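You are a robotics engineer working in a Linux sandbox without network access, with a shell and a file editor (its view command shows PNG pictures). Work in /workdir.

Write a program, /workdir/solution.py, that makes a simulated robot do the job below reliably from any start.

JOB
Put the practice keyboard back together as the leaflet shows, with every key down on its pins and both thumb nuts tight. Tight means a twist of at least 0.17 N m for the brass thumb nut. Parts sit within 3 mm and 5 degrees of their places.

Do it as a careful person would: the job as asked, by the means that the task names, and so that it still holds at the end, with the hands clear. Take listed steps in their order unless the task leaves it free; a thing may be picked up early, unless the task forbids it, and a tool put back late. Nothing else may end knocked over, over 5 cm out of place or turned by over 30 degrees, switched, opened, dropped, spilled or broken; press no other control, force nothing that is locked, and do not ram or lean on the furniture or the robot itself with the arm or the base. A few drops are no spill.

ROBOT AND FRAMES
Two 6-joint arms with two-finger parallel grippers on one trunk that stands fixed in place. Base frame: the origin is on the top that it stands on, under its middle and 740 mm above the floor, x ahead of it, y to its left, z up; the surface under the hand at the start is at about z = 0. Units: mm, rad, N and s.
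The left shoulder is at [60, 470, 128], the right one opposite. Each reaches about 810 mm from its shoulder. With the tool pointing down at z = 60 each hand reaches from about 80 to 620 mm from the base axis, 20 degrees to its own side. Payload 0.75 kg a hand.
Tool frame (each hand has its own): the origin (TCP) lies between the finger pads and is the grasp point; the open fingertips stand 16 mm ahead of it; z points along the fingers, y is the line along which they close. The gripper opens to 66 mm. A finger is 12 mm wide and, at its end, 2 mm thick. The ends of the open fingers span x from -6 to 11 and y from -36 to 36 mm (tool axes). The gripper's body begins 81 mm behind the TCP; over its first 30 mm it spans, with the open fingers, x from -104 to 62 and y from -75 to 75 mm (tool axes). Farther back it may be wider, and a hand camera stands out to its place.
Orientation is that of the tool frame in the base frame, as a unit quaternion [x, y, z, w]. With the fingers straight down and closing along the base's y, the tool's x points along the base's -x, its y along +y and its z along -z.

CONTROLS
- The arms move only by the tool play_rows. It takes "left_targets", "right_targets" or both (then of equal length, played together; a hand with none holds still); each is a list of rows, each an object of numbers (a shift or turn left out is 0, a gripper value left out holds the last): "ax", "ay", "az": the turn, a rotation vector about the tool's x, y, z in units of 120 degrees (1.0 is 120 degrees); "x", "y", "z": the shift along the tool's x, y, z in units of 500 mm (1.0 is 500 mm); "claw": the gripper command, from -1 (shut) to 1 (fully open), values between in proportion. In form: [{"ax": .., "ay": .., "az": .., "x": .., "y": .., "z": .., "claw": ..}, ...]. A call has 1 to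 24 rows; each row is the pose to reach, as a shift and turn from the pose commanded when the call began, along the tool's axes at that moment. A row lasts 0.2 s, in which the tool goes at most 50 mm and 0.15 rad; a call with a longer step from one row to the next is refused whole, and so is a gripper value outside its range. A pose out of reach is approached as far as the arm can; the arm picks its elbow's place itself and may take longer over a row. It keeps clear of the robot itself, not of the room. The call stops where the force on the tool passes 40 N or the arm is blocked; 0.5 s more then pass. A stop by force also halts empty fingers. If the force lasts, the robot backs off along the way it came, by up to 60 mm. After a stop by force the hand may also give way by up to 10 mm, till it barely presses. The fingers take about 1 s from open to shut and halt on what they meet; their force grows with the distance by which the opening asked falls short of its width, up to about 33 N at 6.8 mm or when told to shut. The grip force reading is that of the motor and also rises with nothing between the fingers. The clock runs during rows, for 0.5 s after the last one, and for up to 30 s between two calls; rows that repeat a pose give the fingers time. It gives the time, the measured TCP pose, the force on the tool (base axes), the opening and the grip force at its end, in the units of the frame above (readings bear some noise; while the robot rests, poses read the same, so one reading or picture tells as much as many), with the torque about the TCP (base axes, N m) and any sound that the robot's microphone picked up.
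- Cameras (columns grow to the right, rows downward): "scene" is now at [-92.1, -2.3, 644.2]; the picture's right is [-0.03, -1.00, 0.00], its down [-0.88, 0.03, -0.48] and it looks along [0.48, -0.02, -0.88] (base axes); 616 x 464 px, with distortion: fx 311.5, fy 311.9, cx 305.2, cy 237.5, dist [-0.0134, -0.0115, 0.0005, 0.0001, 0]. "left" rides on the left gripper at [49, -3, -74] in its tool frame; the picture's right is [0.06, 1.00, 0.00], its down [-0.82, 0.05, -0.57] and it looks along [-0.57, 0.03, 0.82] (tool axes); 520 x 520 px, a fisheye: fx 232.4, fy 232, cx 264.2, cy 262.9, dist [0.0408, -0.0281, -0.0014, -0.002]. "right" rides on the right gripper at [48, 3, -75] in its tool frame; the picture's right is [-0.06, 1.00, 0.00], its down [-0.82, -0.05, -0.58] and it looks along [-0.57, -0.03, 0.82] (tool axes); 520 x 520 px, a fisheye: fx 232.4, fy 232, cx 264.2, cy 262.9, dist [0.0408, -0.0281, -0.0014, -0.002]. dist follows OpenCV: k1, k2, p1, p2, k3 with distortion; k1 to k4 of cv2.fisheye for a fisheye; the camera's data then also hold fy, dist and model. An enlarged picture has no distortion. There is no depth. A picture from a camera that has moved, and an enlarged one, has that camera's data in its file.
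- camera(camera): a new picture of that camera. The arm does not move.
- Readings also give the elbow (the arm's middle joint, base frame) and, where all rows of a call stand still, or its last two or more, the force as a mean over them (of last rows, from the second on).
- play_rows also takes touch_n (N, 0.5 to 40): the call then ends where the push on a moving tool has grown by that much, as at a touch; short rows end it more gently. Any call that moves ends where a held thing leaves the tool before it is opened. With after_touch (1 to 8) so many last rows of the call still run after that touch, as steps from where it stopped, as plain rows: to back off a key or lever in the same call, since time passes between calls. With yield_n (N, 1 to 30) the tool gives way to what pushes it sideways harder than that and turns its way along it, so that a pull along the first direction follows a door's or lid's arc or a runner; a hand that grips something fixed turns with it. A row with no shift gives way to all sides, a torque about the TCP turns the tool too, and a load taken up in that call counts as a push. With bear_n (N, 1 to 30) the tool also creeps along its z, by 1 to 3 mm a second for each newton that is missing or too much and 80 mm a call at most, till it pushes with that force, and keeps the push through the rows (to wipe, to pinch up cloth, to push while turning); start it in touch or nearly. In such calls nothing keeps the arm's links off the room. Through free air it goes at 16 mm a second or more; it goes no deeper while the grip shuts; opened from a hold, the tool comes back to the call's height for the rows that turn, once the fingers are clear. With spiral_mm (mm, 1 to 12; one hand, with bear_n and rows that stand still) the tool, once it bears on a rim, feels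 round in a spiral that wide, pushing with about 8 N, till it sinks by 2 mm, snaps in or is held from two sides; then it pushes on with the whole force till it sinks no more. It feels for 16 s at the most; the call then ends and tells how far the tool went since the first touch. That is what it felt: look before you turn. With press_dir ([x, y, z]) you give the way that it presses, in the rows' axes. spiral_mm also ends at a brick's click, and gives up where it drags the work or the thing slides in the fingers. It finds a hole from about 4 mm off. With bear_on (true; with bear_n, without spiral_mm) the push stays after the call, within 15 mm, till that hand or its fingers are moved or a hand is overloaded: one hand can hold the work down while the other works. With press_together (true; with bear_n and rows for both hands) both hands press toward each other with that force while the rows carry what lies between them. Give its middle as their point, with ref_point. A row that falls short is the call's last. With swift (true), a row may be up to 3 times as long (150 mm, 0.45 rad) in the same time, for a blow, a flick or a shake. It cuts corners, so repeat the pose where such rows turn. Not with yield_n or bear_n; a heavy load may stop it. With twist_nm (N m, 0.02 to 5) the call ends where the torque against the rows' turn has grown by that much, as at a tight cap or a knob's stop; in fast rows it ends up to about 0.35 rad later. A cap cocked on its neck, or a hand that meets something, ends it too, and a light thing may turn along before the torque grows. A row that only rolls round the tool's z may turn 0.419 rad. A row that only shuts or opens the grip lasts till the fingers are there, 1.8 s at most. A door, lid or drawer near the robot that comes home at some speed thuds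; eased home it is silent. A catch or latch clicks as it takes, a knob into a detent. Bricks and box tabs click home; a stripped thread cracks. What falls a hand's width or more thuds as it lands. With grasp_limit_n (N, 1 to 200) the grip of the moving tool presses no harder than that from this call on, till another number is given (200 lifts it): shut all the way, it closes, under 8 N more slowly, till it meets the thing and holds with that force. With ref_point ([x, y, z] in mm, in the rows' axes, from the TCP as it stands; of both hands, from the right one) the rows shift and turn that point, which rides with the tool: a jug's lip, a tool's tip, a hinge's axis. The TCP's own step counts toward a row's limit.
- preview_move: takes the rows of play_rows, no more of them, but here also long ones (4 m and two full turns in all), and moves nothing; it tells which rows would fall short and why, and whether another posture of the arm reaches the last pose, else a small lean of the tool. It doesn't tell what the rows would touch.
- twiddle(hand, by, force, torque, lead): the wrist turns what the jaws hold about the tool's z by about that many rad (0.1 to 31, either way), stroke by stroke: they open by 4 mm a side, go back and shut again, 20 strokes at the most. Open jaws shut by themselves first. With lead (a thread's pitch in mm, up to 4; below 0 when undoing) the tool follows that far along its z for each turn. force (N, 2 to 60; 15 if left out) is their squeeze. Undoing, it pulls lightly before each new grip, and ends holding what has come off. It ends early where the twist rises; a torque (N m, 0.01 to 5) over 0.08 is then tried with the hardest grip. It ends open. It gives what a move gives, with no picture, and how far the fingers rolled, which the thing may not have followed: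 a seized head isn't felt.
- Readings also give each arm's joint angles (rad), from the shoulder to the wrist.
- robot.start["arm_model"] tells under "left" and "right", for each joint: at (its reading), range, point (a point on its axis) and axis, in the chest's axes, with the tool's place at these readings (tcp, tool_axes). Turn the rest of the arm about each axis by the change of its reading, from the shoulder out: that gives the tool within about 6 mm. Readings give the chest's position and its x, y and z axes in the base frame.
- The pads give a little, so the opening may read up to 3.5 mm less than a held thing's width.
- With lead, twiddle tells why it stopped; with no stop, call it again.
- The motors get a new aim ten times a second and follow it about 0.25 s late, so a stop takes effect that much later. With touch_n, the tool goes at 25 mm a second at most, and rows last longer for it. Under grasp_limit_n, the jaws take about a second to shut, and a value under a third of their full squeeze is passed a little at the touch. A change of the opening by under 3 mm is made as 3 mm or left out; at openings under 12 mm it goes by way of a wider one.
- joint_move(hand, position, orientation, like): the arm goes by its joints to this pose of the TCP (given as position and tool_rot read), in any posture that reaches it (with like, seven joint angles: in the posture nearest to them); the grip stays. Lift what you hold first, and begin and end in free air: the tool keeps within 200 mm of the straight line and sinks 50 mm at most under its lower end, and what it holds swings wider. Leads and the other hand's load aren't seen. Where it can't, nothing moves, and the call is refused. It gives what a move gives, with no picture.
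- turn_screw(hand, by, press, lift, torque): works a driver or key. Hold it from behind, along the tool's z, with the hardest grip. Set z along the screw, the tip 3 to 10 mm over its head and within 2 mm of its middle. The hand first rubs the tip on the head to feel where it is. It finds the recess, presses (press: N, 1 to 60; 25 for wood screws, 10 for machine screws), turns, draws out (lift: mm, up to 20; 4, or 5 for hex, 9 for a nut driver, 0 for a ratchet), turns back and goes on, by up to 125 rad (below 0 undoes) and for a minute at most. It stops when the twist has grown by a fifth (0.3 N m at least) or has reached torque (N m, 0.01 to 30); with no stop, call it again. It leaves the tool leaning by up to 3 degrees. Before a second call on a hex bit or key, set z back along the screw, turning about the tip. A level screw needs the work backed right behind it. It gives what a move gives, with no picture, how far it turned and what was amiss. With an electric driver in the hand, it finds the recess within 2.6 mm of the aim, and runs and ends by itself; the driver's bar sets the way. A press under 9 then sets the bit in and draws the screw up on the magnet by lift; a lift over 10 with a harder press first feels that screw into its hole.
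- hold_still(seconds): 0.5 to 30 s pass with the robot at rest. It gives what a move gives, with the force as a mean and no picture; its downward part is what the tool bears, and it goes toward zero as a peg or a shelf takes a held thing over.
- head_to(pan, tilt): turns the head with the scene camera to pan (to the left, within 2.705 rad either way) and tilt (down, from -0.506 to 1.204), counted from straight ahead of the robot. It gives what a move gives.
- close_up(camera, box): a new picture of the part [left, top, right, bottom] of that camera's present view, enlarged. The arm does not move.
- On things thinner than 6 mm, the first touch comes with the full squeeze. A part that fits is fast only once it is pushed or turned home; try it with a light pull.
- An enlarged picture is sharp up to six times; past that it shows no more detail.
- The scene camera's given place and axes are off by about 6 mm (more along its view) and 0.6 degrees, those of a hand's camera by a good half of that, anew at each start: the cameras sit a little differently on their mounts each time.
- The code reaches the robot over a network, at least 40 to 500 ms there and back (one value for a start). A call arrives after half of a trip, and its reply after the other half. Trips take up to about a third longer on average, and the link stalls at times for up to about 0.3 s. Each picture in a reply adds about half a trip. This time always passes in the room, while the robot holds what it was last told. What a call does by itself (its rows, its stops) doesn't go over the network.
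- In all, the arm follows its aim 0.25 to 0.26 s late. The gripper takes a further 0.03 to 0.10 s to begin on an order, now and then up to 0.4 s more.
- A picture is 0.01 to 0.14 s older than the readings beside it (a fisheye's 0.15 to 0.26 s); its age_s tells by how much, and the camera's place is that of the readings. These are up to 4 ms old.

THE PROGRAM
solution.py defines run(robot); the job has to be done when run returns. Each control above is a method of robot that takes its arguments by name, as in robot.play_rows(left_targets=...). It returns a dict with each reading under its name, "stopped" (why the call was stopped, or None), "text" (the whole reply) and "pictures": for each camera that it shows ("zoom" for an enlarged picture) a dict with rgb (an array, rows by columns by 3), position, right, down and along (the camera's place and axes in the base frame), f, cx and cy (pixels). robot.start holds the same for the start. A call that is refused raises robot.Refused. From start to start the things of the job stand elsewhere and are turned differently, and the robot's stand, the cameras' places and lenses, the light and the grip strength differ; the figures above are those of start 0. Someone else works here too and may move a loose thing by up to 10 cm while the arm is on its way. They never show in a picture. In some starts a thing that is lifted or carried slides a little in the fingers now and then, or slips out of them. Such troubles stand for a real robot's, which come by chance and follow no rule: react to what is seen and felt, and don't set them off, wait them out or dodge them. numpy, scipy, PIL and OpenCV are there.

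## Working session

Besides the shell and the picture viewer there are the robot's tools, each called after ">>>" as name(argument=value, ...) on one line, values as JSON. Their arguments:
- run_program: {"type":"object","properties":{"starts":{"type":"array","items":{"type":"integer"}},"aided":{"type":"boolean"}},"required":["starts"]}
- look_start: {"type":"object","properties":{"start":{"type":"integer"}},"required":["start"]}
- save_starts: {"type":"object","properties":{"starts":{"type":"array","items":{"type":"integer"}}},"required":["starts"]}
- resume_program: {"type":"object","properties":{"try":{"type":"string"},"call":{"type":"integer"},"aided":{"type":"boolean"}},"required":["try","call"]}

Start 0 reads:
t: 0.0
left_position: [318.3, 154.0, 225.0]
left_tool_rot: [0.002, 1.0, 0.009, -0.007]
left_ft_force: [0.3, 0.3, 0.5]
left_wrist_torque: [-0.02, 0.01, 0.02]
left_finger_gap: 66.0
left_grasp_force: 0.0
left_joint angles: [0.885, 0.183, 0.0, 1.346, 0.0, 1.635, 0.88]
left_elbow: [132.1, 382.1, 412.0]
right_position: [335.2, -106.8, 224.3]
right_tool_rot: [-0.004, 1.0, -0.009, -0.007]
right_ft_force: [-0.6, 0.8, -0.7]
right_wrist_torque: [0.03, 0.0, -0.02]
right_finger_gap: 66.0
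right_grasp_force: 0.0
right_joint angles: [0.922, 0.363, 0.0, 1.086, 0.002, 1.716, 0.915]
right_elbow: [157.9, -340.9, 387.1]
chest position: [0.0, 0.1, 128.0]
chest axes: [[1.0, 0.0, 0.0], [0.0, 1.0, 0.0], [0.0, 0.0, 1.0]]
head pan, tilt: [-0.033, 1.075]
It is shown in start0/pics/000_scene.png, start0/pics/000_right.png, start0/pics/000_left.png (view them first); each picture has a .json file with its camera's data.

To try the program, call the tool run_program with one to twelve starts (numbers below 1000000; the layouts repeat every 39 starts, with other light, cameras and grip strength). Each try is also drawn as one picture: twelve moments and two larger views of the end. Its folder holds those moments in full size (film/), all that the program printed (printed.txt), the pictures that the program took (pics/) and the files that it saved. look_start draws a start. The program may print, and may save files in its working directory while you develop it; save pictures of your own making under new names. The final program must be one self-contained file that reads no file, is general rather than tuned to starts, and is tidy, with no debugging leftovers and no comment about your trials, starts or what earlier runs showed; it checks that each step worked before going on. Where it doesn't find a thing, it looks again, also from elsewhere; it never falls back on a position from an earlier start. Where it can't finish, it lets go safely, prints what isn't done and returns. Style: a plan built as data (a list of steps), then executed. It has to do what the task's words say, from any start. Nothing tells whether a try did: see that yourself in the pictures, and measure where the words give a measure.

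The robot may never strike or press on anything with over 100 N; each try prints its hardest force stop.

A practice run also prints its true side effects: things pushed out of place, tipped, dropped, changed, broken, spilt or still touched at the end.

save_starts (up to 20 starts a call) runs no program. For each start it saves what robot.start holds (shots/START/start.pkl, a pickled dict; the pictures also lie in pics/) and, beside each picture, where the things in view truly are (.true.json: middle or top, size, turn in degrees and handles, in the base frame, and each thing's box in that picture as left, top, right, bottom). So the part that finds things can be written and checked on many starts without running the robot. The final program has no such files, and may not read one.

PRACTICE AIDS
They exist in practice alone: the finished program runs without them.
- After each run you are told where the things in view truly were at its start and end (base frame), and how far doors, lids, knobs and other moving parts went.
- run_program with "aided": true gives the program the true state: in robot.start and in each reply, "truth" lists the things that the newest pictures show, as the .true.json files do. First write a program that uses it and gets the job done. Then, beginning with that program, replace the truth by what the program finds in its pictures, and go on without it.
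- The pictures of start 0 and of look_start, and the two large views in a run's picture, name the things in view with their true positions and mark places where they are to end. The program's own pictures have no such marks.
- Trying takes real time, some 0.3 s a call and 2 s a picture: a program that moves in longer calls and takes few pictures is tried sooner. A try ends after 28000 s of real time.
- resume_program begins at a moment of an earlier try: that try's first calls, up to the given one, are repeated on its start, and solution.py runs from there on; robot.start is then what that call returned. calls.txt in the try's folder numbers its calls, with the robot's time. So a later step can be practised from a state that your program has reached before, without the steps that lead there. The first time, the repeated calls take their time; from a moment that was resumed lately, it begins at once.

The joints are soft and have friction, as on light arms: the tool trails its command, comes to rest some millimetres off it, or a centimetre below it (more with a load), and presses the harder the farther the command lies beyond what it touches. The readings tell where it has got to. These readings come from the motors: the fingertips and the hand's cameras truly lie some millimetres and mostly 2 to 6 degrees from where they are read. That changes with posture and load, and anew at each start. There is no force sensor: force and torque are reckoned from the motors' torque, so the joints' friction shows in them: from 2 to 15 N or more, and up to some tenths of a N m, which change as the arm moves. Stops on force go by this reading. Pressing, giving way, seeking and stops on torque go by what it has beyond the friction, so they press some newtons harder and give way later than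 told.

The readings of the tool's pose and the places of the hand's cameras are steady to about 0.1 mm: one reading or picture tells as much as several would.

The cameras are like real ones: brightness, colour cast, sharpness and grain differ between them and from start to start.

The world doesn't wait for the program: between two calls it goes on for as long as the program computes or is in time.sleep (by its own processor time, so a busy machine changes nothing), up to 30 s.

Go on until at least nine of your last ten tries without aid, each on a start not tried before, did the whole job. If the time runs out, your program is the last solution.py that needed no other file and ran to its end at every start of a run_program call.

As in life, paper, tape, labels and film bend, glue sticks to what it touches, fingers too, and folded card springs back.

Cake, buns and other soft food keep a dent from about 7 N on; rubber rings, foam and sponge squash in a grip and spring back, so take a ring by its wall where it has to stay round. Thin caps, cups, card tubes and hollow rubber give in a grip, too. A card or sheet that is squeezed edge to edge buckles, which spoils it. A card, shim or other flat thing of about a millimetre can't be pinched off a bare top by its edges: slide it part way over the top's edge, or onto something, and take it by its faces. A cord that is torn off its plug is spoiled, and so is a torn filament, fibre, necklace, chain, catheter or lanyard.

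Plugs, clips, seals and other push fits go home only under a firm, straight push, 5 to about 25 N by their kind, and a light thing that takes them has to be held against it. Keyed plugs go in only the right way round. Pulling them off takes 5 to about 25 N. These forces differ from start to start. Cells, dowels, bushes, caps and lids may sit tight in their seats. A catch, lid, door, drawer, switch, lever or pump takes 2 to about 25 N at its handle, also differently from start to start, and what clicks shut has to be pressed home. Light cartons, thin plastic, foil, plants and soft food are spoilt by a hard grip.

```bash
cd /workdir; ls -laR . | head -50; cat start0/pics/*.json; nproc; free -g; python3 -c "import cv2, scipy, numpy; print(cv2.__version__, scipy.__version__, numpy.__version__)"
```

```text
.:
total 16
drwxr-xr-x  4 agent agent 4096 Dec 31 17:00 .
drwxr-xr-x 22 root  root  4096 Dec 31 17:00 ..
drwxr-xr-x  2 agent agent 4096 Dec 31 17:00 pics
drwxr-xr-x  3 agent agent 4096 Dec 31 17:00 start0

./pics:
total 8
drwxr-xr-x 2 agent agent 4096 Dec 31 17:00 .
drwxr-xr-x 4 agent agent 4096 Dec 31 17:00 ..

./start0:
total 12
drwxr-xr-x 3 agent agent 4096 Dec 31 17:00 .
drwxr-xr-x 4 agent agent 4096 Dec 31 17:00 ..
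drwxr-xr-x 2 agent agent 4096 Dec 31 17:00 pics

./start0/pics:
total 1056
drwxr-xr-x 2 agent agent   4096 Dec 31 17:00 .
drwxr-xr-x 3 agent agent   4096 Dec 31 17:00 ..
-rw-r--r-- 1 agent agent    270 Jan  1  1970 000_left.json
-rw-r--r-- 1 agent agent 306473 Jan  1  1970 000_left.png
-rw-r--r-- 1 agent agent    275 Jan  1  1970 000_right.json
-rw-r--r-- 1 agent agent 376220 Jan  1  1970 000_right.png
-rw-r--r-- 1 agent agent    272 Jan  1  1970 000_scene.json
-rw-r--r-- 1 agent agent 376433 Jan  1  1970 000_scene.png
{"position": [270.0, 149.3, 299.5], "right": [-0.0562, 0.9982, 0.02], "down": [0.8253, 0.0352, 0.5636], "along": [0.5619, 0.0482, -0.8258], "f": 232.4, "cx": 264.2, "cy": 262.9, "fy": 232.0, "dist": [0.0408, -0.0281, -0.0014, -0.002], "model": "fisheye", "age_s": 0.197}{"position": [287.3, -103.6, 299.8], "right": [0.0511, 0.9986, -0.0163], "down": [0.8251, -0.0331, 0.5639], "along": [0.5625, -0.0422, -0.8256], "f": 232.4, "cx": 264.2, "cy": 262.9, "fy": 232.0, "dist": [0.0408, -0.0281, -0.0014, -0.002], "model": "fisheye", "age_s": 0.213}{"position": [-92.1, -2.3, 644.2], "right": [-0.034, -0.9994, 0.0], "down": [-0.8789, 0.0299, -0.476], "along": [0.4758, -0.0162, -0.8794], "f": 311.5, "cx": 305.2, "cy": 237.5, "fy": 311.9, "dist": [-0.0134, -0.0115, 0.0005, 0.0001, 0], "model": "radial", "age_s": 0.027}2
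               total        used        free      shared  buff/cache   available
Mem:               3           0           3           0           0           3
Swap:              0           0           0
4.12.0 1.16.1 2.3.5
```

View /workdir/start0/pics/000_scene.png

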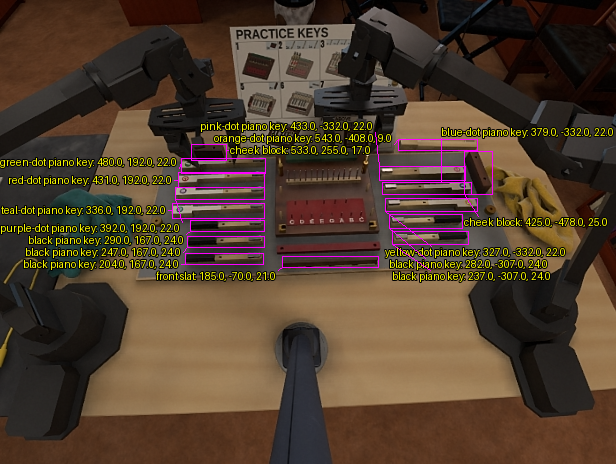

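View /workdir/start0/pics/000_right.png

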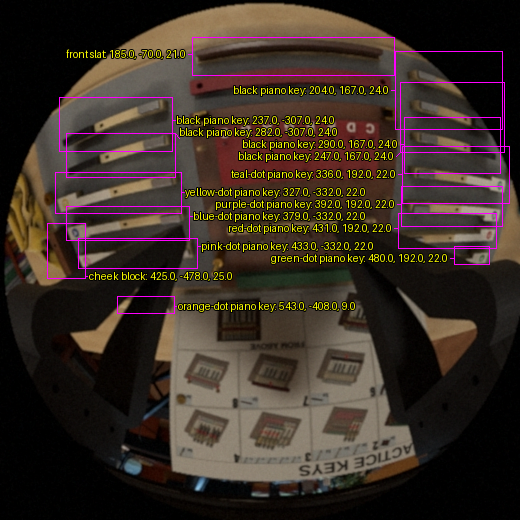

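View /workdir/start0/pics/000_left.png

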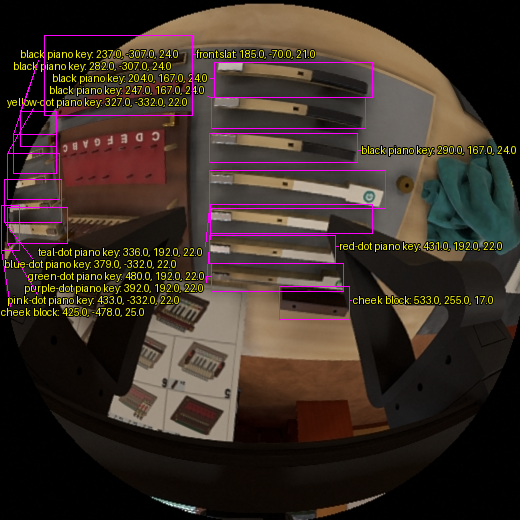

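>>> save_starts(starts=[0,1,2,3,4,5,6,7,8,9,10,11,12,13,14,15,16,17,18,19])

```text
shots/0: start.pkl, pics/000_scene.true.json, pics/000_right.true.json, pics/000_left.true.json
shots/1: start.pkl, pics/000_scene.true.json, pics/000_right.true.json, pics/000_left.true.json
shots/2: start.pkl, pics/000_scene.true.json, pics/000_right.true.json, pics/000_left.true.json
shots/3: start.pkl, pics/000_scene.true.json, pics/000_right.true.json, pics/000_left.true.json
shots/4: start.pkl, pics/000_scene.true.json, pics/000_right.true.json, pics/000_left.true.json
shots/5: start.pkl, pics/000_scene.true.json, pics/000_right.true.json, pics/000_left.true.json
shots/6: start.pkl, pics/000_scene.true.json, pics/000_right.true.json, pics/000_left.true.json
shots/7: start.pkl, pics/000_scene.true.json, pics/000_right.true.json, pics/000_left.true.json
shots/8: start.pkl, pics/000_scene.true.json, pics/000_right.true.json, pics/000_left.true.json
shots/9: start.pkl, pics/000_scene.true.json, pics/000_right.true.json, pics/000_left.true.json
shots/10: start.pkl, pics/000_scene.true.json, pics/000_right.true.json, pics/000_left.true.json
shots/11: start.pkl, pics/000_scene.true.json, pics/000_right.true.json, pics/000_left.true.json
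shots/12: start.pkl, pics/000_scene.true.json, pics/000_right.true.json, pics/000_left.true.json
shots/13: start.pkl, pics/000_scene.true.json, pics/000_right.true.json, pics/000_left.true.json
shots/14: start.pkl, pics/000_scene.true.json, pics/000_right.true.json, pics/000_left.true.json
shots/15: start.pkl, pics/000_scene.true.json, pics/000_right.true.json, pics/000_left.true.json
shots/16: start.pkl, pics/000_scene.true.json, pics/000_right.true.json, pics/000_left.true.json
shots/17: start.pkl, pics/000_scene.true.json, pics/000_right.true.json, pics/000_left.true.json
shots/18: start.pkl, pics/000_scene.true.json, pics/000_right.true.json, pics/000_left.true.json
shots/19: start.pkl, pics/000_scene.true.json, pics/000_right.true.json, pics/000_left.true.json
```

>>> look_start(start=1)

```text
t: 0.0
left_position: [349.9, 478.1, 333.4]
left_tool_rot: [0.0, 1.0, 0.0, -0.01]
left_ft_force: [-0.5, -0.1, -1.0]
left_wrist_torque: [0.0, -0.04, 0.02]
left_finger_gap: 66.0
left_grasp_force: 0.0
left_joint angles: [-0.028, -0.161, 0.0, 1.393, 0.0, 1.929, -0.03]
left_elbow: [70.9, 470.1, 434.2]
right_position: [394.4, -469.9, 201.9]
right_tool_rot: [0.001, 1.0, 0.0, -0.011]
right_ft_force: [-0.9, 0.1, -0.3]
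right_wrist_torque: [-0.01, -0.02, -0.01]
right_finger_gap: 66.0
right_grasp_force: 0.1
right_joint angles: [0.0, -0.065, 0.0, 1.735, 0.0, 1.494, 0.0]
right_elbow: [100.1, -470.0, 431.0]
chest position: [0.0, 0.0, 128.1]
chest axes: [[1.0, 0.0, 0.0], [0.0, 1.0, 0.0], [0.0, 0.0, 1.0]]
head pan, tilt: [0.126, 1.148]
pictures: runs/002_start1/pics/000_scene.png, runs/002_start1/pics/000_right.png, runs/002_start1/pics/000_left.png
```

```bash
cd /workdir; ls -R shots/0 runs; python3 -c "
import json
d=json.load(open('shots/0/pics/000_scene.true.json'))
for x in (d if isinstance(d,list) else d.items()): print(x)
"; python3 -c "
import pickle
d=pickle.load(open('shots/0/start.pkl','rb'))
for k,v in d.items():
    if k=='pictures':
        print({a:list(b.keys()) for a,b in v.items()})
    else: print(k,v)
"
```

```text
runs:
002_start1

runs/002_start1:
pics

runs/002_start1/pics:
000_left.json
000_left.png
000_right.json
000_right.png
000_scene.json
000_scene.png

shots/0:
pics
start.pkl

shots/0/pics:
000_left.json
000_left.png
000_left.true.json
000_right.json
000_right.png
000_right.true.json
000_scene.json
000_scene.png
000_scene.true.json
('time_s', 0.0)
('things', [{'name': 'red-dot piano key', 'centre': [431.0, 192.0, 22.0], 'size': [22.0, 220.0, 27.0], 'yaw': -180.0, 'tilt': 0, 'foot_top_z': [8.0, 35.0], 'box': [178, 172, 264, 187]}, {'name': 'orange-dot piano key', 'centre': [543.0, -408.0, 9.0], 'size': [22.0, 220.0, 27.0], 'yaw': -92.0, 'tilt': 90, 'foot_top_z': [-5.0, 24.0], 'box': [398, 139, 477, 150]}, {'name': 'yellow-dot piano key', 'centre': [327.0, -332.0, 22.0], 'size': [22.0, 220.0, 27.0], 'yaw': 0.0, 'tilt': 0, 'foot_top_z': [8.0, 35.0], 'box': [385, 198, 477, 211]}, {'name': 'green-dot piano key', 'centre': [480.0, 192.0, 22.0], 'size': [22.0, 220.0,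 27.0], 'yaw': 180.0, 'tilt': 0, 'foot_top_z': [8.0, 35.0], 'box': [181, 158, 265, 173]}, {'name': 'teal-dot piano key', 'centre': [336.0, 192.0, 22.0], 'size': [22.0, 220.0, 27.0], 'yaw': -180.0, 'tilt': 0, 'foot_top_z': [8.0, 35.0], 'box': [172, 203, 264, 218]}, {'name': 'blue-dot piano key', 'centre': [379.0, -332.0, 22.0], 'size': [22.0, 220.0, 27.0], 'yaw': 0.0, 'tilt': 0, 'foot_top_z': [8.0, 35.0], 'box': [382, 182, 471, 194]}, {'name': 'purple-dot piano key', 'centre': [392.0, 192.0, 22.0], 'size': [22.0, 220.0, 27.0], 'yaw': -180.0, 'tilt': 0, 'foot_top_z': [8.0, 35.0], 'box': [175, 187, 264, 199]}, {'name': 'pink-dot piano key', 'centre': [433.0, -332.0, 22.0], 'size': [22.0, 220.0, 27.0], 'yaw': 0.0, 'tilt': 0, 'foot_top_z': [8.0, 35.0], 'box': [379, 166, 465, 180]}, {'name': 'black piano key', 'centre': [290.0, 167.0, 24.0], 'size': [12.0, 170.0, 31.0], 'yaw': -180.0, 'tilt': 0, 'foot_top_z': [8.0, 39.0], 'box': [190, 220, 264, 231]}, {'name': 'black piano key', 'centre': [247.0, 167.0, 24.0], 'size': [12.0, 170.0, 31.0], 'yaw': 180.0, 'tilt': 0, 'foot_top_z': [8.0, 39.0], 'box': [187, 236, 264, 247]}, {'name': 'black piano key', 'centre': [204.0, 167.0, 24.0], 'size': [12.0, 170.0, 31.0], 'yaw': 180.0, 'tilt': 0, 'foot_top_z': [8.0, 39.0], 'box': [185, 253, 263, 264]}, {'name': 'black piano key', 'centre': [282.0, -307.0, 24.0], 'size': [12.0, 170.0, 31.0], 'yaw': 0.0, 'tilt': 0, 'foot_top_z': [8.0, 39.0], 'box': [389, 214, 462, 228]}, {'name': 'black piano key', 'centre': [237.0, -307.0, 24.0], 'size': [12.0, 170.0, 31.0], 'yaw': 0.0, 'tilt': 0, 'foot_top_z': [8.0, 39.0], 'box': [392, 231, 468, 244]}, {'name': 'cheek block', 'centre': [533.0, 255.0, 17.0], 'size': [22.0, 118.0, 34.0], 'yaw': 177.0, 'tilt': 0, 'foot_top_z': [0.0, 34.0], 'box': [191, 144, 226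, 160]}, {'name': 'cheek block', 'centre': [425.0, -478.0, 25.0], 'size': [22.0, 118.0, 34.0], 'yaw': -90.0, 'tilt': 0, 'foot_top_z': [8.0, 42.0], 'box': [464, 151, 492, 194]}, {'name': 'front slat', 'centre': [185.0, -70.0, 21.0], 'size': [210.0, 8.0, 26.0], 'yaw': -90.0, 'tilt': 0, 'foot_top_z': [8.0, 34.0], 'box': [282, 256, 378, 267]}])
stopped None
text t: 0.0
left_position: [318.3, 154.0, 225.0]
left_tool_rot: [0.002, 1.0, 0.009, -0.007]
left_ft_force: [0.3, 0.3, 0.5]
left_wrist_torque: [-0.02, 0.01, 0.02]
left_finger_gap: 66.0
left_grasp_force: 0.0
left_joint angles: [0.885, 0.183, 0.0, 1.346, 0.0, 1.635, 0.88]
left_elbow: [132.1, 382.1, 412.0]
right_position: [335.2, -106.8, 224.3]
right_tool_rot: [-0.004, 1.0, -0.009, -0.007]
right_ft_force: [-0.6, 0.8, -0.7]
right_wrist_torque: [0.03, 0.0, -0.02]
right_finger_gap: 66.0
right_grasp_force: 0.0
right_joint angles: [0.922, 0.363, 0.0, 1.086, 0.002, 1.716, 0.915]
right_elbow: [157.9, -340.9, 387.1]
chest position: [0.0, 0.1, 128.0]
chest axes: [[1.0, 0.0, 0.0], [0.0, 1.0, 0.0], [0.0, 0.0, 1.0]]
head pan, tilt: [-0.033, 1.075]
t 0.0
left_position [318.3, 154.0, 225.0]
left_tool_rot [0.002, 1.0, 0.009, -0.007]
left_ft_force [0.3, 0.3, 0.5]
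left_wrist_torque [-0.02, 0.01, 0.02]
left_finger_gap 66.0
left_grasp_force 0.0
left_joint angles [0.885, 0.183, 0.0, 1.346, 0.0, 1.635, 0.88]
left_elbow [132.1, 382.1, 412.0]
right_position [335.2, -106.8, 224.3]
right_tool_rot [-0.004, 1.0, -0.009, -0.007]
right_ft_force [-0.6, 0.8, -0.7]
right_wrist_torque [0.03, 0.0, -0.02]
right_finger_gap 66.0
right_grasp_force 0.0
right_joint angles [0.922, 0.363, 0.0, 1.086, 0.002, 1.716, 0.915]
right_elbow [157.9, -340.9, 387.1]
chest position [0.0, 0.1, 128.0]
chest axes [[1.0, 0.0, 0.0], [0.0, 1.0, 0.0], [0.0, 0.0, 1.0]]
head pan, tilt [-0.033, 1.075]
{'scene': ['position', 'right', 'down', 'along', 'f', 'cx', 'cy', 'fy', 'dist', 'model', 'age_s', 'rgb'], 'right': ['position', 'right', 'down', 'along', 'f', 'cx', 'cy', 'fy', 'dist', 'model', 'age_s', 'rgb'], 'left': ['position', 'right', 'down', 'along', 'f', 'cx', 'cy', 'fy', 'dist', 'model', 'age_s', 'rgb']}
arm_model {'left': {'at': [0.88558, 0.18326, 0.0, 1.34635, 0.00017, 1.63572, 0.88034], 'range': [[-3.05433, 3.05433], [-1.81514, 1.22173], [0.0, 0.0], [0.03491, 3.10669], [-3.05433, 3.05433], [-1.8326, 2.19911], [-3.05433, 3.05433]], 'point': [[60.0, 470.0, -48.0], [60.0, 470.0, 0.0], [60.0, 470.0, 0.0], [131.6, 382.4, 284.2], [258.1, 227.6, 292.4], [321.3, 150.3, 296.6], [319.8, 152.2, 191.8]], 'axis': [[0.0, 0.0, -1.0], [0.7743, 0.6329, 0.0], [0.0, 0.0, 0.0], [0.7743, 0.6329, 0.0], [-0.6323, 0.7736, -0.0413], [0.7743, 0.6328, -0.0001], [0.0151, -0.0183, 0.9997]], 'slides': [False, False, False, False, False, False, False], 'tcp': [318.4, 153.9, 96.9], 'tool_axes': [[-0.9999, 0.0044, 0.0144], [0.0046, 0.9998, 0.0182], [-0.0143, 0.0183, -0.9997]]}, 'right': {'at': [0.92188, 0.36233, 0.0, 1.08525, 0.00122, 1.71583, 0.91385], 'range': [[-3.05433, 3.05433], [-1.81514, 1.22173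], [0.0, 0.0], [0.03491, 3.10669], [-3.05433, 3.05433], [-1.8326, 2.19911], [-3.05433, 3.05433]], 'point': [[60.0, -470.0, -48.0], [60.0, -470.0, 0.0], [60.0, -470.0, 0.0], [157.9, -340.9, 259.4], [277.9, -182.8, 284.0], [337.9, -103.7, 296.3], [336.4, -105.5, 191.6]], 'axis': [[0.0, 0.0, 1.0], [-0.7967, 0.6043, 0.0], [0.0, 0.0, 0.0], [-0.7967, 0.6043, 0.0], [0.5998, 0.7907, 0.1229], [-0.7968, 0.6042, 0.0012], [-0.0141, -0.0167, -0.9998]], 'slides': [False, False, False, False, False, False, False], 'tcp': [335.1, -107.0, 96.6], 'tool_axes': [[-0.9999, -0.0073, 0.0135], [-0.0075, 0.9998, -0.0166], [-0.0133, -0.0167, -0.9998]]}}
```

View /workdir/runs/002_start1/pics/000_scene.png

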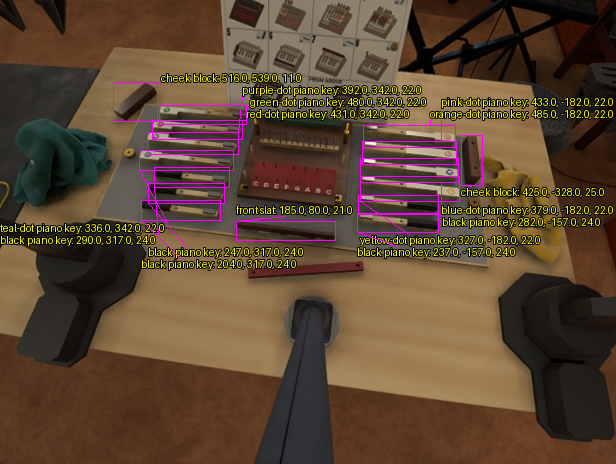

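```bash
cd /workdir; python3 -c "
import json,pickle
for s in range(20):
    d=json.load(open(f'shots/{s}/pics/000_scene.true.json'))
    st=pickle.load(open(f'shots/{s}/start.pkl','rb'))
    print('START',s, st['left_position'], st['right_position'], st['chest position'], st['pictures']['scene']['position'], st['head pan, tilt'], st['arm_model']['left']['point'][0])
    for t in d['things']:
        print('   ',t['name'][:14].ljust(14),t['centre'],t['yaw'],t['tilt'],t['foot_top_z'])
" | head -150
```

```text
START 0 [318.3, 154.0, 225.0] [335.2, -106.8, 224.3] [0.0, 0.1, 128.0] [-92.1  -2.3 644.2] [-0.033, 1.075] [60.0, 470.0, -48.0]
    red-dot piano  [431.0, 192.0, 22.0] -180.0 0 [8.0, 35.0]
    orange-dot pia [543.0, -408.0, 9.0] -92.0 90 [-5.0, 24.0]
    yellow-dot pia [327.0, -332.0, 22.0] 0.0 0 [8.0, 35.0]
    green-dot pian [480.0, 192.0, 22.0] 180.0 0 [8.0, 35.0]
    teal-dot piano [336.0, 192.0, 22.0] -180.0 0 [8.0, 35.0]
    blue-dot piano [379.0, -332.0, 22.0] 0.0 0 [8.0, 35.0]
    purple-dot pia [392.0, 192.0, 22.0] -180.0 0 [8.0, 35.0]
    pink-dot piano [433.0, -332.0, 22.0] 0.0 0 [8.0, 35.0]
    black piano ke [290.0, 167.0, 24.0] -180.0 0 [8.0, 39.0]
    black piano ke [247.0, 167.0, 24.0] 180.0 0 [8.0, 39.0]
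    black piano ke [204.0, 167.0, 24.0] 180.0 0 [8.0, 39.0]
    black piano ke [282.0, -307.0, 24.0] 0.0 0 [8.0, 39.0]
    black piano ke [237.0, -307.0, 24.0] 0.0 0 [8.0, 39.0]
    cheek block    [533.0, 255.0, 17.0] 177.0 0 [0.0, 34.0]
    cheek block    [425.0, -478.0, 25.0] -90.0 0 [8.0, 42.0]
    front slat     [185.0, -70.0, 21.0] -90.0 0 [8.0, 34.0]
START 1 [349.9, 478.1, 333.4] [394.4, -469.9, 201.9] [0.0, 0.0, 128.1] [-98.3   7.9 639.9] [0.126, 1.148] [60.0, 470.0, -48.0]
    red-dot piano  [431.0, 342.0, 22.0] 180.0 0 [8.0, 35.0]
    orange-dot pia [485.0, -182.0, 22.0] 0.0 0 [8.0, 35.0]
    yellow-dot pia [327.0, -182.0, 22.0] 0.0 0 [8.0, 35.0]
    green-dot pian [480.0, 342.0, 22.0] 180.0 0 [8.0, 35.0]
    teal-dot piano [336.0, 342.0, 22.0] -180.0 0 [8.0, 35.0]
    blue-dot piano [379.0, -182.0, 22.0] 0.0 0 [8.0, 35.0]
    purple-dot pia [392.0, 342.0, 22.0] -180.0 0 [8.0, 35.0]
    pink-dot piano [433.0, -182.0, 22.0] 0.0 0 [8.0, 35.0]
    black piano ke [290.0, 317.0, 24.0] -180.0 0 [8.0, 39.0]
    black piano ke [247.0, 317.0, 24.0] 180.0 0 [8.0, 39.0]
    black piano ke [204.0, 317.0, 24.0] 180.0 0 [8.0, 39.0]
    black piano ke [282.0, -157.0, 24.0] 0.0 0 [8.0, 39.0]
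    black piano ke [237.0, -157.0, 24.0] 0.0 0 [8.0, 39.0]
    cheek block    [516.0, 539.0, 11.0] -115.0 90 [0.0, 22.0]
    cheek block    [425.0, -328.0, 25.0] -90.0 0 [8.0, 42.0]
    front slat     [185.0, 80.0, 21.0] -90.0 0 [8.0, 34.0]
START 2 [276.7, 221.3, 298.4] [347.0, -55.6, 223.7] [0.2, -0.1, 127.9] [-85.1   7.7 652.6] [0.103, 0.963] [60.0, 470.0, -48.0]
    red-dot piano  [431.0, 242.0, 22.0] 180.0 0 [8.0, 35.0]
    orange-dot pia [485.0, -282.0, 22.0] 0.0 0 [8.0, 35.0]
    yellow-dot pia [327.0, -282.0, 22.0] 0.0 0 [8.0, 35.0]
    green-dot pian [480.0, 242.0, 22.0] 180.0 0 [8.0, 35.0]
    teal-dot piano [336.0, 242.0, 22.0] 180.0 0 [8.0, 35.0]
    blue-dot piano [379.0, -282.0, 22.0] 0.0 0 [8.0, 35.0]
    purple-dot pia [392.0, 242.0, 22.0] 180.0 0 [8.0, 35.0]
    pink-dot piano [433.0, -282.0, 22.0] 0.0 0 [8.0, 35.0]
    black piano ke [290.0, 217.0, 24.0] 180.0 0 [8.0, 39.0]
    black piano ke [247.0, 217.0, 24.0] 180.0 0 [8.0, 39.0]
    black piano ke [151.0, 219.0, 22.0] 32.0 7 [0.0, 44.0]
    black piano ke [282.0, -257.0, 24.0] 0.0 0 [8.0, 39.0]
    black piano ke [153.0, -251.0, 22.0] -134.0 6 [0.0, 45.0]
    cheek block    [425.0, 388.0, 25.0] -90.0 0 [8.0, 42.0]
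    cheek block    [425.0, -428.0, 25.0] -90.0 0 [8.0, 42.0]
    front slat     [126.0, -53.0, 4.0] 80.0 90 [0.0, 8.0]
START 3 [325.3, 263.2, 226.4] [339.1, -91.3, 224.0] [0.1, 0.1, 128.0] [-93.   -1.7 644. ] [-0.024, 1.084] [60.0, 470.0, -48.0]
    red-dot piano  [431.0, 242.0, 22.0] 180.0 0 [8.0, 35.0]
    orange-dot pia [485.0, -282.0, 22.0] 0.0 0 [8.0, 35.0]
    yellow-dot pia [327.0, -282.0, 22.0] 0.0 0 [8.0, 35.0]
    green-dot pian [480.0, 242.0, 22.0] 180.0 0 [8.0, 35.0]
    teal-dot piano [336.0, 242.0, 22.0] 180.0 0 [8.0, 35.0]
    blue-dot piano [379.0, -282.0, 22.0] 0.0 0 [8.0, 35.0]
    purple-dot pia [392.0, 242.0, 22.0] 180.0 0 [8.0, 35.0]
    pink-dot piano [433.0, -282.0, 22.0] 0.0 0 [8.0, 35.0]
    black piano ke [290.0, 217.0, 24.0] 180.0 0 [8.0, 39.0]
    black piano ke [247.0, 217.0, 24.0] 180.0 0 [8.0, 39.0]
    black piano ke [133.0, 224.0, 21.0] -130.0 5 [0.0, 42.0]
    black piano ke [282.0, -257.0, 24.0] 0.0 0 [8.0, 39.0]
    black piano ke [237.0, -257.0, 24.0] 0.0 0 [8.0, 39.0]
    cheek block    [462.0, 425.0, 23.0] 110.0 13 [0.0, 46.0]
    cheek block    [425.0, -428.0, 25.0] -90.0 0 [8.0, 42.0]
    front slat     [80.0, -226.0, 13.0] -64.0 0 [0.0, 26.0]
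START 4 [392.1, 350.2, 265.3] [287.0, -16.2, 223.2] [-0.0, 0.0, 128.1] [-97.4  -1.3 640.3] [-0.023, 1.141] [60.0, 470.0, -48.0]
    red-dot piano  [431.0, 292.0, 22.0] 180.0 0 [8.0, 35.0]
    orange-dot pia [485.0, -232.0, 22.0] 0.0 0 [8.0, 35.0]
    yellow-dot pia [327.0, -232.0, 22.0] 0.0 0 [8.0, 35.0]
    green-dot pian [480.0, 292.0, 22.0] 180.0 0 [8.0, 35.0]
    teal-dot piano [336.0, 292.0, 22.0] 180.0 0 [8.0, 35.0]
    blue-dot piano [379.0, -232.0, 22.0] 0.0 0 [8.0, 35.0]
    purple-dot pia [392.0, 292.0, 22.0] 180.0 0 [8.0, 35.0]
    pink-dot piano [433.0, -232.0, 22.0] 0.0 0 [8.0, 35.0]
    black piano ke [290.0, 267.0, 24.0] 180.0 0 [8.0, 39.0]
    black piano ke [247.0, 267.0, 24.0] 180.0 0 [8.0, 39.0]
    black piano ke [143.0, 257.0, 22.0] -115.0 5 [0.0, 44.0]
    black piano ke [282.0, -207.0, 24.0] 0.0 0 [8.0, 39.0]
    black piano ke [237.0, -207.0, 24.0] 0.0 0 [8.0, 39.0]
    cheek block    [517.0, 484.0, 11.0] 90.0 90 [0.0, 22.0]
    cheek block    [425.0, -378.0, 25.0] -90.0 0 [8.0, 42.0]
    front slat     [185.0, 30.0, 21.0] -90.0 0 [8.0, 34.0]
START 5 [322.2, 267.3, 295.8] [275.1, -83.9, 271.8] [-0.0, 0.0, 128.0] [-92.    1.2 645. ] [0.019, 1.07] [60.0, 470.0, -48.0]
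    red-dot piano  [431.0, 242.0, 22.0] 180.0 0 [8.0, 35.0]
    orange-dot pia [485.0, -282.0, 22.0] 0.0 0 [8.0, 35.0]
    yellow-dot pia [327.0, -282.0, 22.0] 0.0 0 [8.0, 35.0]
    green-dot pian [480.0, 242.0, 22.0] 180.0 0 [8.0, 35.0]
    teal-dot piano [336.0, 242.0, 22.0] 180.0 0 [8.0, 35.0]
    blue-dot piano [379.0, -282.0, 22.0] 0.0 0 [8.0, 35.0]
    purple-dot pia [392.0, 242.0, 22.0] 180.0 0 [8.0, 35.0]
    pink-dot piano [433.0, -282.0, 22.0] 0.0 0 [8.0, 35.0]
    black piano ke [290.0, 217.0, 24.0] 180.0 0 [8.0, 39.0]
    black piano ke [247.0, 217.0, 24.0] 180.0 0 [8.0, 39.0]
    black piano ke [118.0, 202.0, 21.0] 103.0 4 [0.0, 41.0]
    black piano ke [282.0, -257.0, 24.0] 0.0 0 [8.0, 39.0]
    black piano ke [177.0, -249.0, 24.0] 14.0 0 [8.0, 39.0]
    cheek block    [425.0, 388.0, 25.0] -90.0 0 [8.0, 42.0]
    cheek block    [425.0, -428.0, 25.0] -90.0 0 [8.0, 42.0]
    front slat     [185.0, -20.0, 21.0] -90.0 0 [8.0, 34.0]
START 6 [367.5, 198.8, 225.7] [341.4, -85.2, 224.6] [0.0, -0.0, 128.0] [-93.2   3.5 643.9] [0.051, 1.086] [60.0, 470.0, -48.0]
    red-dot piano  [431.0, 242.0, 22.0] 180.0 0 [8.0, 35.0]
    orange-dot pia [485.0, -282.0, 22.0] 0.0 0 [8.0, 35.0]
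    yellow-dot pia [327.0, -282.0, 22.0] 0.0 0 [8.0, 35.0]
    green-dot pian [480.0, 242.0, 22.0] 180.0 0 [8.0, 35.0]
    teal-dot piano [336.0, 242.0, 22.0] 180.0 0 [8.0, 35.0]
    blue-dot piano [379.0, -282.0, 22.0] 0.0 0 [8.0, 35.0]
    purple-dot pia [392.0, 242.0, 22.0] 180.0 0 [8.0, 35.0]
    pink-dot piano [433.0, -282.0, 22.0] 0.0 0 [8.0, 35.0]
    black piano ke [290.0, 217.0, 24.0] 180.0 0 [8.0, 39.0]
    black piano ke [247.0, 217.0, 24.0] 180.0 0 [8.0, 39.0]
    black piano ke [33.0, 182.0, 16.0] -178.0 0 [0.0, 31.0]
    black piano ke [282.0, -257.0, 24.0] 0.0 0 [8.0, 39.0]
    black piano ke [237.0, -257.0, 24.0] 0.0 0 [8.0, 39.0]
    cheek block    [425.0, 388.0, 25.0] -90.0 0 [8.0, 42.0]
    cheek block    [425.0, -428.0, 25.0] -90.0 0 [8.0, 42.0]
    front slat     [185.0, -20.0, 21.0] -90.0 0 [8.0, 34.0]
START 7 [353.2, 223.1, 225.3] [277.2, -75.6, 264.7] [0.1, -0.2, 128.1] [-95.7  -3.9 641.7] [-0.059, 1.119] [60.0, 470.0, -48.0]
    red-dot piano  [431.0, 242.0, 22.0] 180.0 0 [8.0, 35.0]
    orange-dot pia [485.0, -282.0, 22.0] 0.0 0 [8.0, 35.0]
    yellow-dot pia [327.0, -282.0, 22.0] 0.0 0 [8.0, 35.0]
    green-dot pian [480.0, 242.0, 22.0] 180.0 0 [8.0, 35.0]
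    teal-dot piano [336.0, 242.0, 22.0] -180.0 0 [8.0, 35.0]
    blue-dot piano [379.0, -282.0, 22.0] 0.0 0 [8.0, 35.0]
    purple-dot pia [392.0, 242.0, 22.0] -180.0 0 [8.0, 35.0]
    pink-dot piano [433.0, -282.0, 22.0] 0.0 0 [8.0, 35.0]
    black piano ke [290.0, 217.0, 24.0] -180.0 0 [8.0, 39.0]
    black piano ke [247.0, 217.0, 24.0] 180.0 0 [8.0, 39.0]
    black piano ke [204.0, 217.0, 24.0] 180.0 0 [8.0, 39.0]
    black piano ke [282.0, -257.0, 24.0] 0.0 0 [8.0, 39.0]
    black piano ke [237.0, -257.0, 24.0] 0.0 0 [8.0, 39.0]
    cheek block    [500.0, 440.0, 11.0] -102.0 90 [0.0, 22.0]
    cheek block    [445.0, -432.0, 25.0] 101.0 0 [8.0, 42.0]
    front slat     [185.0, -20.0, 21.0] -90.0 0 [8.0, 34.0]
START 8 [319.8, 150.2, 254.8] [329.4, -124.2, 225.0] [-0.0, -0.1, 127.9] [-92.8  -1.4 644.2] [-0.023, 1.08] [60.0, 470.0, -48.0]
    red-dot piano  [431.0, 242.0, 22.0] 180.0 0 [8.0, 35.0]
    orange-dot pia [485.0, -282.0, 22.0] 0.0 0 [8.0, 35.0]
    yellow-dot pia [327.0, -282.0, 22.0] 0.0 0 [8.0, 35.0]
    green-dot pian [480.0, 242.0, 22.0] 180.0 0 [8.0, 35.0]
    teal-dot piano [336.0, 242.0, 22.0] 180.0 0 [8.0, 35.0]
    blue-dot piano [379.0, -282.0, 22.0] 0.0 0 [8.0, 35.0]
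    purple-dot pia [392.0, 242.0, 22.0] 180.0 0 [8.0, 35.0]
    pink-dot piano [433.0, -282.0, 22.0] 0.0 0 [8.0, 35.0]
    black piano ke [290.0, 217.0, 24.0] 180.0 0 [8.0, 39.0]
    black piano ke [247.0, 217.0, 24.0] 180.0 0 [8.0, 39.0]
    black piano ke [130.0, 184.0, 21.0] 114.0 4 [0.0, 42.0]
    black piano ke [282.0, -257.0, 24.0] 0.0 0 [8.0, 39.0]
    black piano ke [237.0, -257.0, 24.0] 0.0 0 [8.0, 39.0]Exception ignored on flushing sys.stdout:
BrokenPipeError: [Errno 32] Broken pipe
```

>>> save_starts(starts=[20,21,22,23,24,25,26,27,28,29,30,31,32,33,34,35,36,37,38])

```text
shots/20: start.pkl, pics/000_scene.true.json, pics/000_right.true.json, pics/000_left.true.json
shots/21: start.pkl, pics/000_scene.true.json, pics/000_right.true.json, pics/000_left.true.json
shots/22: start.pkl, pics/000_scene.true.json, pics/000_right.true.json, pics/000_left.true.json
shots/23: start.pkl, pics/000_scene.true.json, pics/000_right.true.json, pics/000_left.true.json
shots/24: start.pkl, pics/000_scene.true.json, pics/000_right.true.json, pics/000_left.true.json
shots/25: start.pkl, pics/000_scene.true.json, pics/000_right.true.json, pics/000_left.true.json
shots/26: start.pkl, pics/000_scene.true.json, pics/000_right.true.json, pics/000_left.true.json
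shots/27: start.pkl, pics/000_scene.true.json, pics/000_right.true.json, pics/000_left.true.json
shots/28: start.pkl, pics/000_scene.true.json, pics/000_right.true.json, pics/000_left.true.json
shots/29: start.pkl, pics/000_scene.true.json, pics/000_right.true.json, pics/000_left.true.json
shots/30: start.pkl, pics/000_scene.true.json, pics/000_right.true.json, pics/000_left.true.json
shots/31: start.pkl, pics/000_scene.true.json, pics/000_right.true.json, pics/000_left.true.json
shots/32: start.pkl, pics/000_scene.true.json, pics/000_right.true.json, pics/000_left.true.json
shots/33: start.pkl, pics/000_scene.true.json, pics/000_right.true.json, pics/000_left.true.json
shots/34: start.pkl, pics/000_scene.true.json, pics/000_right.true.json, pics/000_left.true.json
shots/35: start.pkl, pics/000_scene.true.json, pics/000_right.true.json, pics/000_left.true.json
shots/36: start.pkl, pics/000_scene.true.json, pics/000_right.true.json, pics/000_left.true.json
shots/37: start.pkl, pics/000_scene.true.json, pics/000_right.true.json, pics/000_left.true.json
shots/38: start.pkl, pics/000_scene.true.json, pics/000_right.true.json, pics/000_left.true.json
```

```bash
cd /workdir; cat > listodd.py <<'E'
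import json,pickle,collections
import numpy as np
nom={'red':(431,262),'ora':(485,-262),'yel':(327,-262),'gre':(480,262),'tea':(336,262),'blu':(379,-262),'pur':(392,262),'pin':(433,-262)}
noms=[(290,237),(247,237),(204,237),(282,-237),(237,-237),(425,408),(425,-408),(185,0)]+list(nom.values())
for s in range(39):
    T={}
    for c in ('scene','left','right'):
        for t in json.load(open(f'shots/{s}/pics/000_{c}.true.json'))['things']:
            T[(t['name'],tuple(t['centre']))]=t
    ys=[t['centre'][1]-nom[t['name'][:3]][1] for t in T.values() if t['name'][:3] in nom]
    y0=np.median(ys)
    xs=[t['centre'][0]-nom[t['name'][:3]][0] for t in T.values() if t['name'][:3] in nom]
    x0=np.median(xs)
    out=[]
    for t in T.values():
        p=(t['centre'][0]-x0,t['centre'][1]-y0)
        if min(np.hypot(p[0]-a,p[1]-b) for a,b in noms)>2 or t['tilt']!=0:
            out.append(f"{t['name'][:6]}{[int(v) for v in t['centre']]} yaw{t['yaw']:.0f} tilt{t['tilt']}")
    print(s,len(T),x0,y0,' | '.join(out))
E
python3 listodd.py
```

```text
0 16 0.0 -70.0 orange[543, -408, 9] yaw-92 tilt90 | cheek [533, 255, 17] yaw177 tilt0
1 16 0.0 80.0 cheek [516, 539, 11] yaw-115 tilt90
2 16 0.0 -20.0 black [151, 219, 22] yaw32 tilt7 | black [153, -251, 22] yaw-134 tilt6 | front [126, -53, 4] yaw80 tilt90
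3 16 0.0 -20.0 black [133, 224, 21] yaw-130 tilt5 | cheek [462, 425, 23] yaw110 tilt13 | front [80, -226, 13] yaw-64 tilt0
4 16 0.0 30.0 black [143, 257, 22] yaw-115 tilt5 | cheek [517, 484, 11] yaw90 tilt90
5 16 0.0 -20.0 black [118, 202, 21] yaw103 tilt4 | black [177, -249, 24] yaw14 tilt0
6 16 0.0 -20.0 black [33, 182, 16] yaw-178 tilt0
7 16 0.0 -20.0 cheek [500, 440, 11] yaw-102 tilt90 | cheek [445, -432, 25] yaw101 tilt0
8 16 0.0 -20.0 black [130, 184, 21] yaw114 tilt4
9 16 0.0 -20.0 orange[478, -269, 22] yaw180 tilt0 | black [138, 190, 21] yaw140 tilt5 | front [171, -241, 21] yaw100 tilt0
10 16 0.0 -20.0 black [122, 199, 21] yaw-54 tilt4 | cheek [523, 439, 11] yaw47 tilt90 | front [102, -11, 13] yaw-101 tilt0
11 16 0.0 30.0 black [28, 227, 16] yaw-170 tilt0 | cheek [420, 477, 24] yaw169 tilt7
12 16 0.0 -20.0 cheek [477, 413, 25] yaw-126 tilt0
13 16 0.0 -20.0 black [119, 225, 16] yaw-166 tilt0 | black [174, -249, 24] yaw32 tilt0 | cheek [472, -434, 25] yaw98 tilt0
14 16 0.0 -20.0 black [125, 193, 21] yaw71 tilt4 | cheek [494, 448, 11] yaw65 tilt90 | cheek [471, -436, 25] yaw-80 tilt0 | front [135, -229, 18] yaw118 tilt6
15 16 0.0 -20.0 black [154, 220, 22] yaw30 tilt8 | front [136, -99, 18] yaw-70 tilt7
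16 16 0.0 -20.0 black [143, 181, 22] yaw-69 tilt4 | black [180, -269, 24] yaw20 tilt0 | cheek [501, -466, 24] yaw160 tilt7 | front [103, -33, 13] yaw-100 tilt0
17 16 0.0 30.0 blue-d[525, -355, 14] yaw1 tilt0 | black [148, 255, 21] yaw154 tilt8 | cheek [464, 448, 25] yaw-68 tilt0
18 16 0.0 -20.0 black [63, 144, 16] yaw147 tilt0
19 16 0.0 -20.0 black [132, 224, 21] yaw44 tilt5 | cheek [465, 398, 25] yaw82 tilt0 | cheek [548, -405, 11] yaw171 tilt90
20 16 0.0 -20.0 cheek [544, 321, 11] yaw169 tilt90 | front [100, -39, 13] yaw-92 tilt0
21 16 0.0 -20.0 black [164, 248, 23] yaw140 tilt8 | black [180, -290, 24] yaw11 tilt0 | front [90, -40, 13] yaw93 tilt0
22 16 0.0 30.0 black [137, 276, 21] yaw-40 tilt5 | black [182, -269, 24] yaw-4 tilt0 | cheek [411, 442, 25] yaw81 tilt0
23 16 0.0 -20.0 black [154, 254, 22] yaw146 tilt7 | cheek [483, 403, 25] yaw66 tilt0
24 16 0.0 -20.0 black [142, 243, 22] yaw127 tilt5 | cheek [463, 444, 11] yaw89 tilt90 | cheek [497, -426, 25] yaw99 tilt0
25 16 0.0 80.0 black [139, 272, 22] yaw66 tilt4 | cheek [477, 506, 25] yaw-93 tilt0 | front [172, -34, 21] yaw103 tilt0
26 16 0.0 -20.0 black [111, 181, 20] yaw-101 tilt3 | black [225, -318, 24] yaw6 tilt0 | cheek [547, 376, 11] yaw159 tilt90 | front [143, -197, 20] yaw-2 tilt4
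27 16 0.0 -20.0 cheek [508, 422, 24] yaw-72 tilt15
28 16 0.0 80.0 black [45, 197, 16] yaw155 tilt0 | cheek [500, -325, 25] yaw-94 tilt0
29 16 0.0 -20.0 black [63, 169, 16] yaw-170 tilt0 | cheek [511, 428, 23] yaw114 tilt11 | cheek [399, -435, 25] yaw101 tilt0 | front [96, -93, 13] yaw99 tilt0
30 16 0.0 30.0 black [140, 257, 21] yaw-149 tilt6 | cheek [517, 440, 25] yaw-85 tilt8
31 16 0.0 -20.0 black [140, 203, 21] yaw-49 tilt5 | cheek [478, 425, 24] yaw-52 tilt9
32 16 0.0 -70.0 black [175, 163, 24] yaw-157 tilt0 | front [70, -167, 13] yaw-135 tilt0
33 16 0.0 -20.0 black [143, 225, 22] yaw120 tilt5 | cheek [521, 408, 24] yaw91 tilt7 | cheek [531, -428, 23] yaw88 tilt6 | front [133, -208, 17] yaw-111 tilt6
34 16 0.0 -20.0 black [136, 251, 21] yaw145 tilt6 | cheek [453, 432, 23] yaw39 tilt7
35 16 0.0 -20.0 front [97, -78, 13] yaw-89 tilt0
36 16 0.0 80.0 black [35, 251, 16] yaw24 tilt0 | cheek [440, 525, 24] yaw-33 tilt7 | cheek [528, -340, 24] yaw64 tilt7
37 16 0.0 -20.0 black [149, 187, 22] yaw-36 tilt7 | cheek [481, 430, 17] yaw-90 tilt0 | front [177, -266, 21] yaw-104 tilt0
38 16 0.0 30.0 red-do[515, 388, 22] yaw0 tilt0 | black [143, 253, 21] yaw148 tilt7 | front [223, 32, 21] yaw85 tilt0
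```

```bash
cd /workdir; cat > solution.py <<'E'
import numpy as np
from PIL import Image
def run(robot):
    def save(r,name,cam='zoom'):
        Image.fromarray(r['pictures'][cam]['rgb']).save(name+'.png')
    r=robot.head_to(pan=0.1,tilt=0.75)
    print(r['text'])
    r=robot.camera(camera='scene'); save(r,'a','scene')
    print(r['text'])
    for i,b in enumerate([[200,100,420,270],[220,100,320,180],[300,100,400,180],[220,170,320,250],[300,170,400,250],[230,230,390,390]]):
        r=robot.close_up(camera='scene',box=b); save(r,f'z{i}')
        print(r['text'], {k:v for k,v in r['pictures']['zoom'].items() if k!='rgb'}, r['pictures']['zoom']['rgb'].shape)
E
```

```text
(no output)
```

>>> run_program(starts=[1], aided=true)

```text
start 1: the program ran to its end; ended at 3 s after 8 calls; force stops 0; side effects: none; picture: runs/004_start1/film.png
truly, at the start (base frame, mm): red-dot piano key middle [431.0, 342.0, 22.0], turned 180.0 degrees; orange-dot piano key middle [485.0, -182.0, 22.0], turned 0.0 degrees; yellow-dot piano key middle [327.0, -182.0, 22.0], turned 0.0 degrees; green-dot piano key middle [480.0, 342.0, 22.0], turned 180.0 degrees; teal-dot piano key middle [336.0, 342.0, 22.0], turned -180.0 degrees; blue-dot piano key middle [379.0, -182.0, 22.0], turned 0.0 degrees; purple-dot piano key middle [392.0, 342.0, 22.0], turned -180.0 degrees; pink-dot piano key middle [433.0, -182.0, 22.0], turned 0.0 degrees; black piano key middle [290.0, 317.0, 24.0], turned -180.0 degrees; black piano key middle [247.0, 317.0, 24.0], turned 180.0 degrees; black piano key middle [204.0, 317.0, 24.0], turned 180.0 degrees; black piano key middle [282.0, -157.0, 24.0], turned 0.0 degrees; black piano key middle [237.0, -157.0, 24.0], turned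 0.0 degrees; cheek block middle [516.0, 539.0, 11.0], turned -115.0 degrees; cheek block middle [425.0, -328.0, 25.0], turned -90.0 degrees; front slat middle [185.0, 80.0, 21.0], turned -90.0 degrees
truly, at the end (base frame, mm): red-dot piano key middle [431.0, 342.0, 22.0], turned 180.0 degrees; orange-dot piano key middle [485.0, -182.0, 22.0], turned 0.0 degrees; yellow-dot piano key middle [327.0, -182.0, 22.0], turned 0.0 degrees; green-dot piano key middle [480.0, 342.0, 22.0], turned 180.0 degrees; teal-dot piano key middle [336.0, 342.0, 22.0], turned -180.0 degrees; blue-dot piano key middle [379.0, -182.0, 22.0], turned 0.0 degrees; purple-dot piano key middle [392.0, 342.0, 22.0], turned -180.0 degrees; pink-dot piano key middle [433.0, -182.0, 22.0], turned 0.0 degrees; black piano key middle [290.0, 317.0, 24.0], turned -180.0 degrees; black piano key middle [247.0, 317.0, 24.0], turned 180.0 degrees; black piano key middle [204.0, 317.0, 24.0], turned 180.0 degrees; black piano key middle [282.0, -157.0, 24.0], turned 0.0 degrees; black piano key middle [237.0, -157.0, 24.0], turned 0.0 degrees; cheek block middle [516.0, 539.0, 11.0], turned -115.0 degrees; cheek block middle [425.0, -328.0, 25.0], turned -90.0 degrees; front slat middle [185.0, 80.0, 21.0], turned -90.0 degrees
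t: 1.3
left_position: [349.9, 478.2, 333.3]
left_tool_rot: [0.0, 1.0, 0.0, -0.01]
left_ft_force: [0.6, 0.2, 0.5]
left_wrist_torque: [0.0, -0.04, -0.04]
left_finger_gap: 66.0
left_grasp_force: 0.0
left_joint angles: [-0.028, -0.161, 0.0, 1.393, 0.0, 1.929, -0.03]
left_elbow: [70.9, 470.1, 434.2]
right_position: [394.3, -469.8, 202.0]
right_tool_rot: [0.001, 1.0, 0.0, -0.011]
right_ft_force: [-1.2, 0.0, -0.9]
right_wrist_torque: [-0.02, -0.05, -0.02]
right_finger_gap: 66.0
right_grasp_force: 0.1
right_joint angles: [0.0, -0.065, 0.0, 1.733, 0.0, 1.494, 0.0]
right_elbow: [100.1, -470.0, 431.0]
chest position: [0.0, 0.0, 128.1]
chest axes: [[1.0, 0.0, 0.0], [0.0, 1.0, 0.0], [0.0, 0.0, 1.0]]
head pan, tilt: [0.099, 0.752]
taken
2.71 times; it has an f, cx and cy of its own {'position': array([-73.3,   8.7, 669.8]), 'right': array([ 0.0989, -0.9951,  0.    ]), 'down': array([-0.68  , -0.0676, -0.7301]), 'along': array([ 0.7265,  0.0722, -0.6834]), 'f': 862.4, 'cx': 294.8, 'cy': 373.9, 'age_s': 0.057} (462, 616, 3)
5.74 times; it has an f, cx and cy of its own {'position': array([-73.3,   8.7, 669.8]), 'right': array([ 0.0989, -0.9951,  0.    ]), 'down': array([-0.68  , -0.0676, -0.7301]), 'along': array([ 0.7265,  0.0722, -0.6834]), 'f': 1828.3, 'cx': 510.9, 'cy': 791.7, 'age_s': 0.038} (462, 616, 3)
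5.73 times; it has an f, cx and cy of its own {'position': array([-73.3,   8.7, 669.8]), 'right': array([ 0.0989, -0.9951,  0.    ]), 'down': array([-0.68  , -0.0676, -0.7301]), 'along': array([ 0.7265,  0.0722, -0.6834]), 'f': 1826.3, 'cx': 49.7, 'cy': 791.4, 'age_s': 0.051} (462, 616, 3)
5.77 times; it has an f, cx and cy of its own {'position': array([-73.3,   8.7, 669.8]), 'right': array([ 0.0989, -0.9951,  0.    ]), 'down': array([-0.68  , -0.0676, -0.7301]), 'along': array([ 0.7265,  0.0722, -0.6834]), 'f': 1838.4, 'cx': 511.5, 'cy': 389.9, 'age_s': 0.055} (462, 616, 3)
5.77 times; it has an f, cx and cy of its own {'position': array([-73.3,   8.7, 669.8]), 'right': array([ 0.0989, -0.9951,  0.    ]), 'down': array([-0.68  , -0.0676, -0.7301]), 'along': array([ 0.7265,  0.0722, -0.6834]), 'f': 1838.4, 'cx': 48.7, 'cy': 389.9, 'age_s': 0.026} (462, 616, 3)
2.88 times; it has an f, cx and cy of its own {'position': array([-73.3,   8.7, 669.8]), 'right': array([ 0.0989, -0.9951,  0.    ]), 'down': array([-0.68  , -0.0676, -0.7301]), 'along': array([ 0.7265,  0.0722, -0.6834]), 'f': 917.7, 'cx': 294.1, 'cy': 21.4, 'age_s': 0.043} (462, 616, 3)
```

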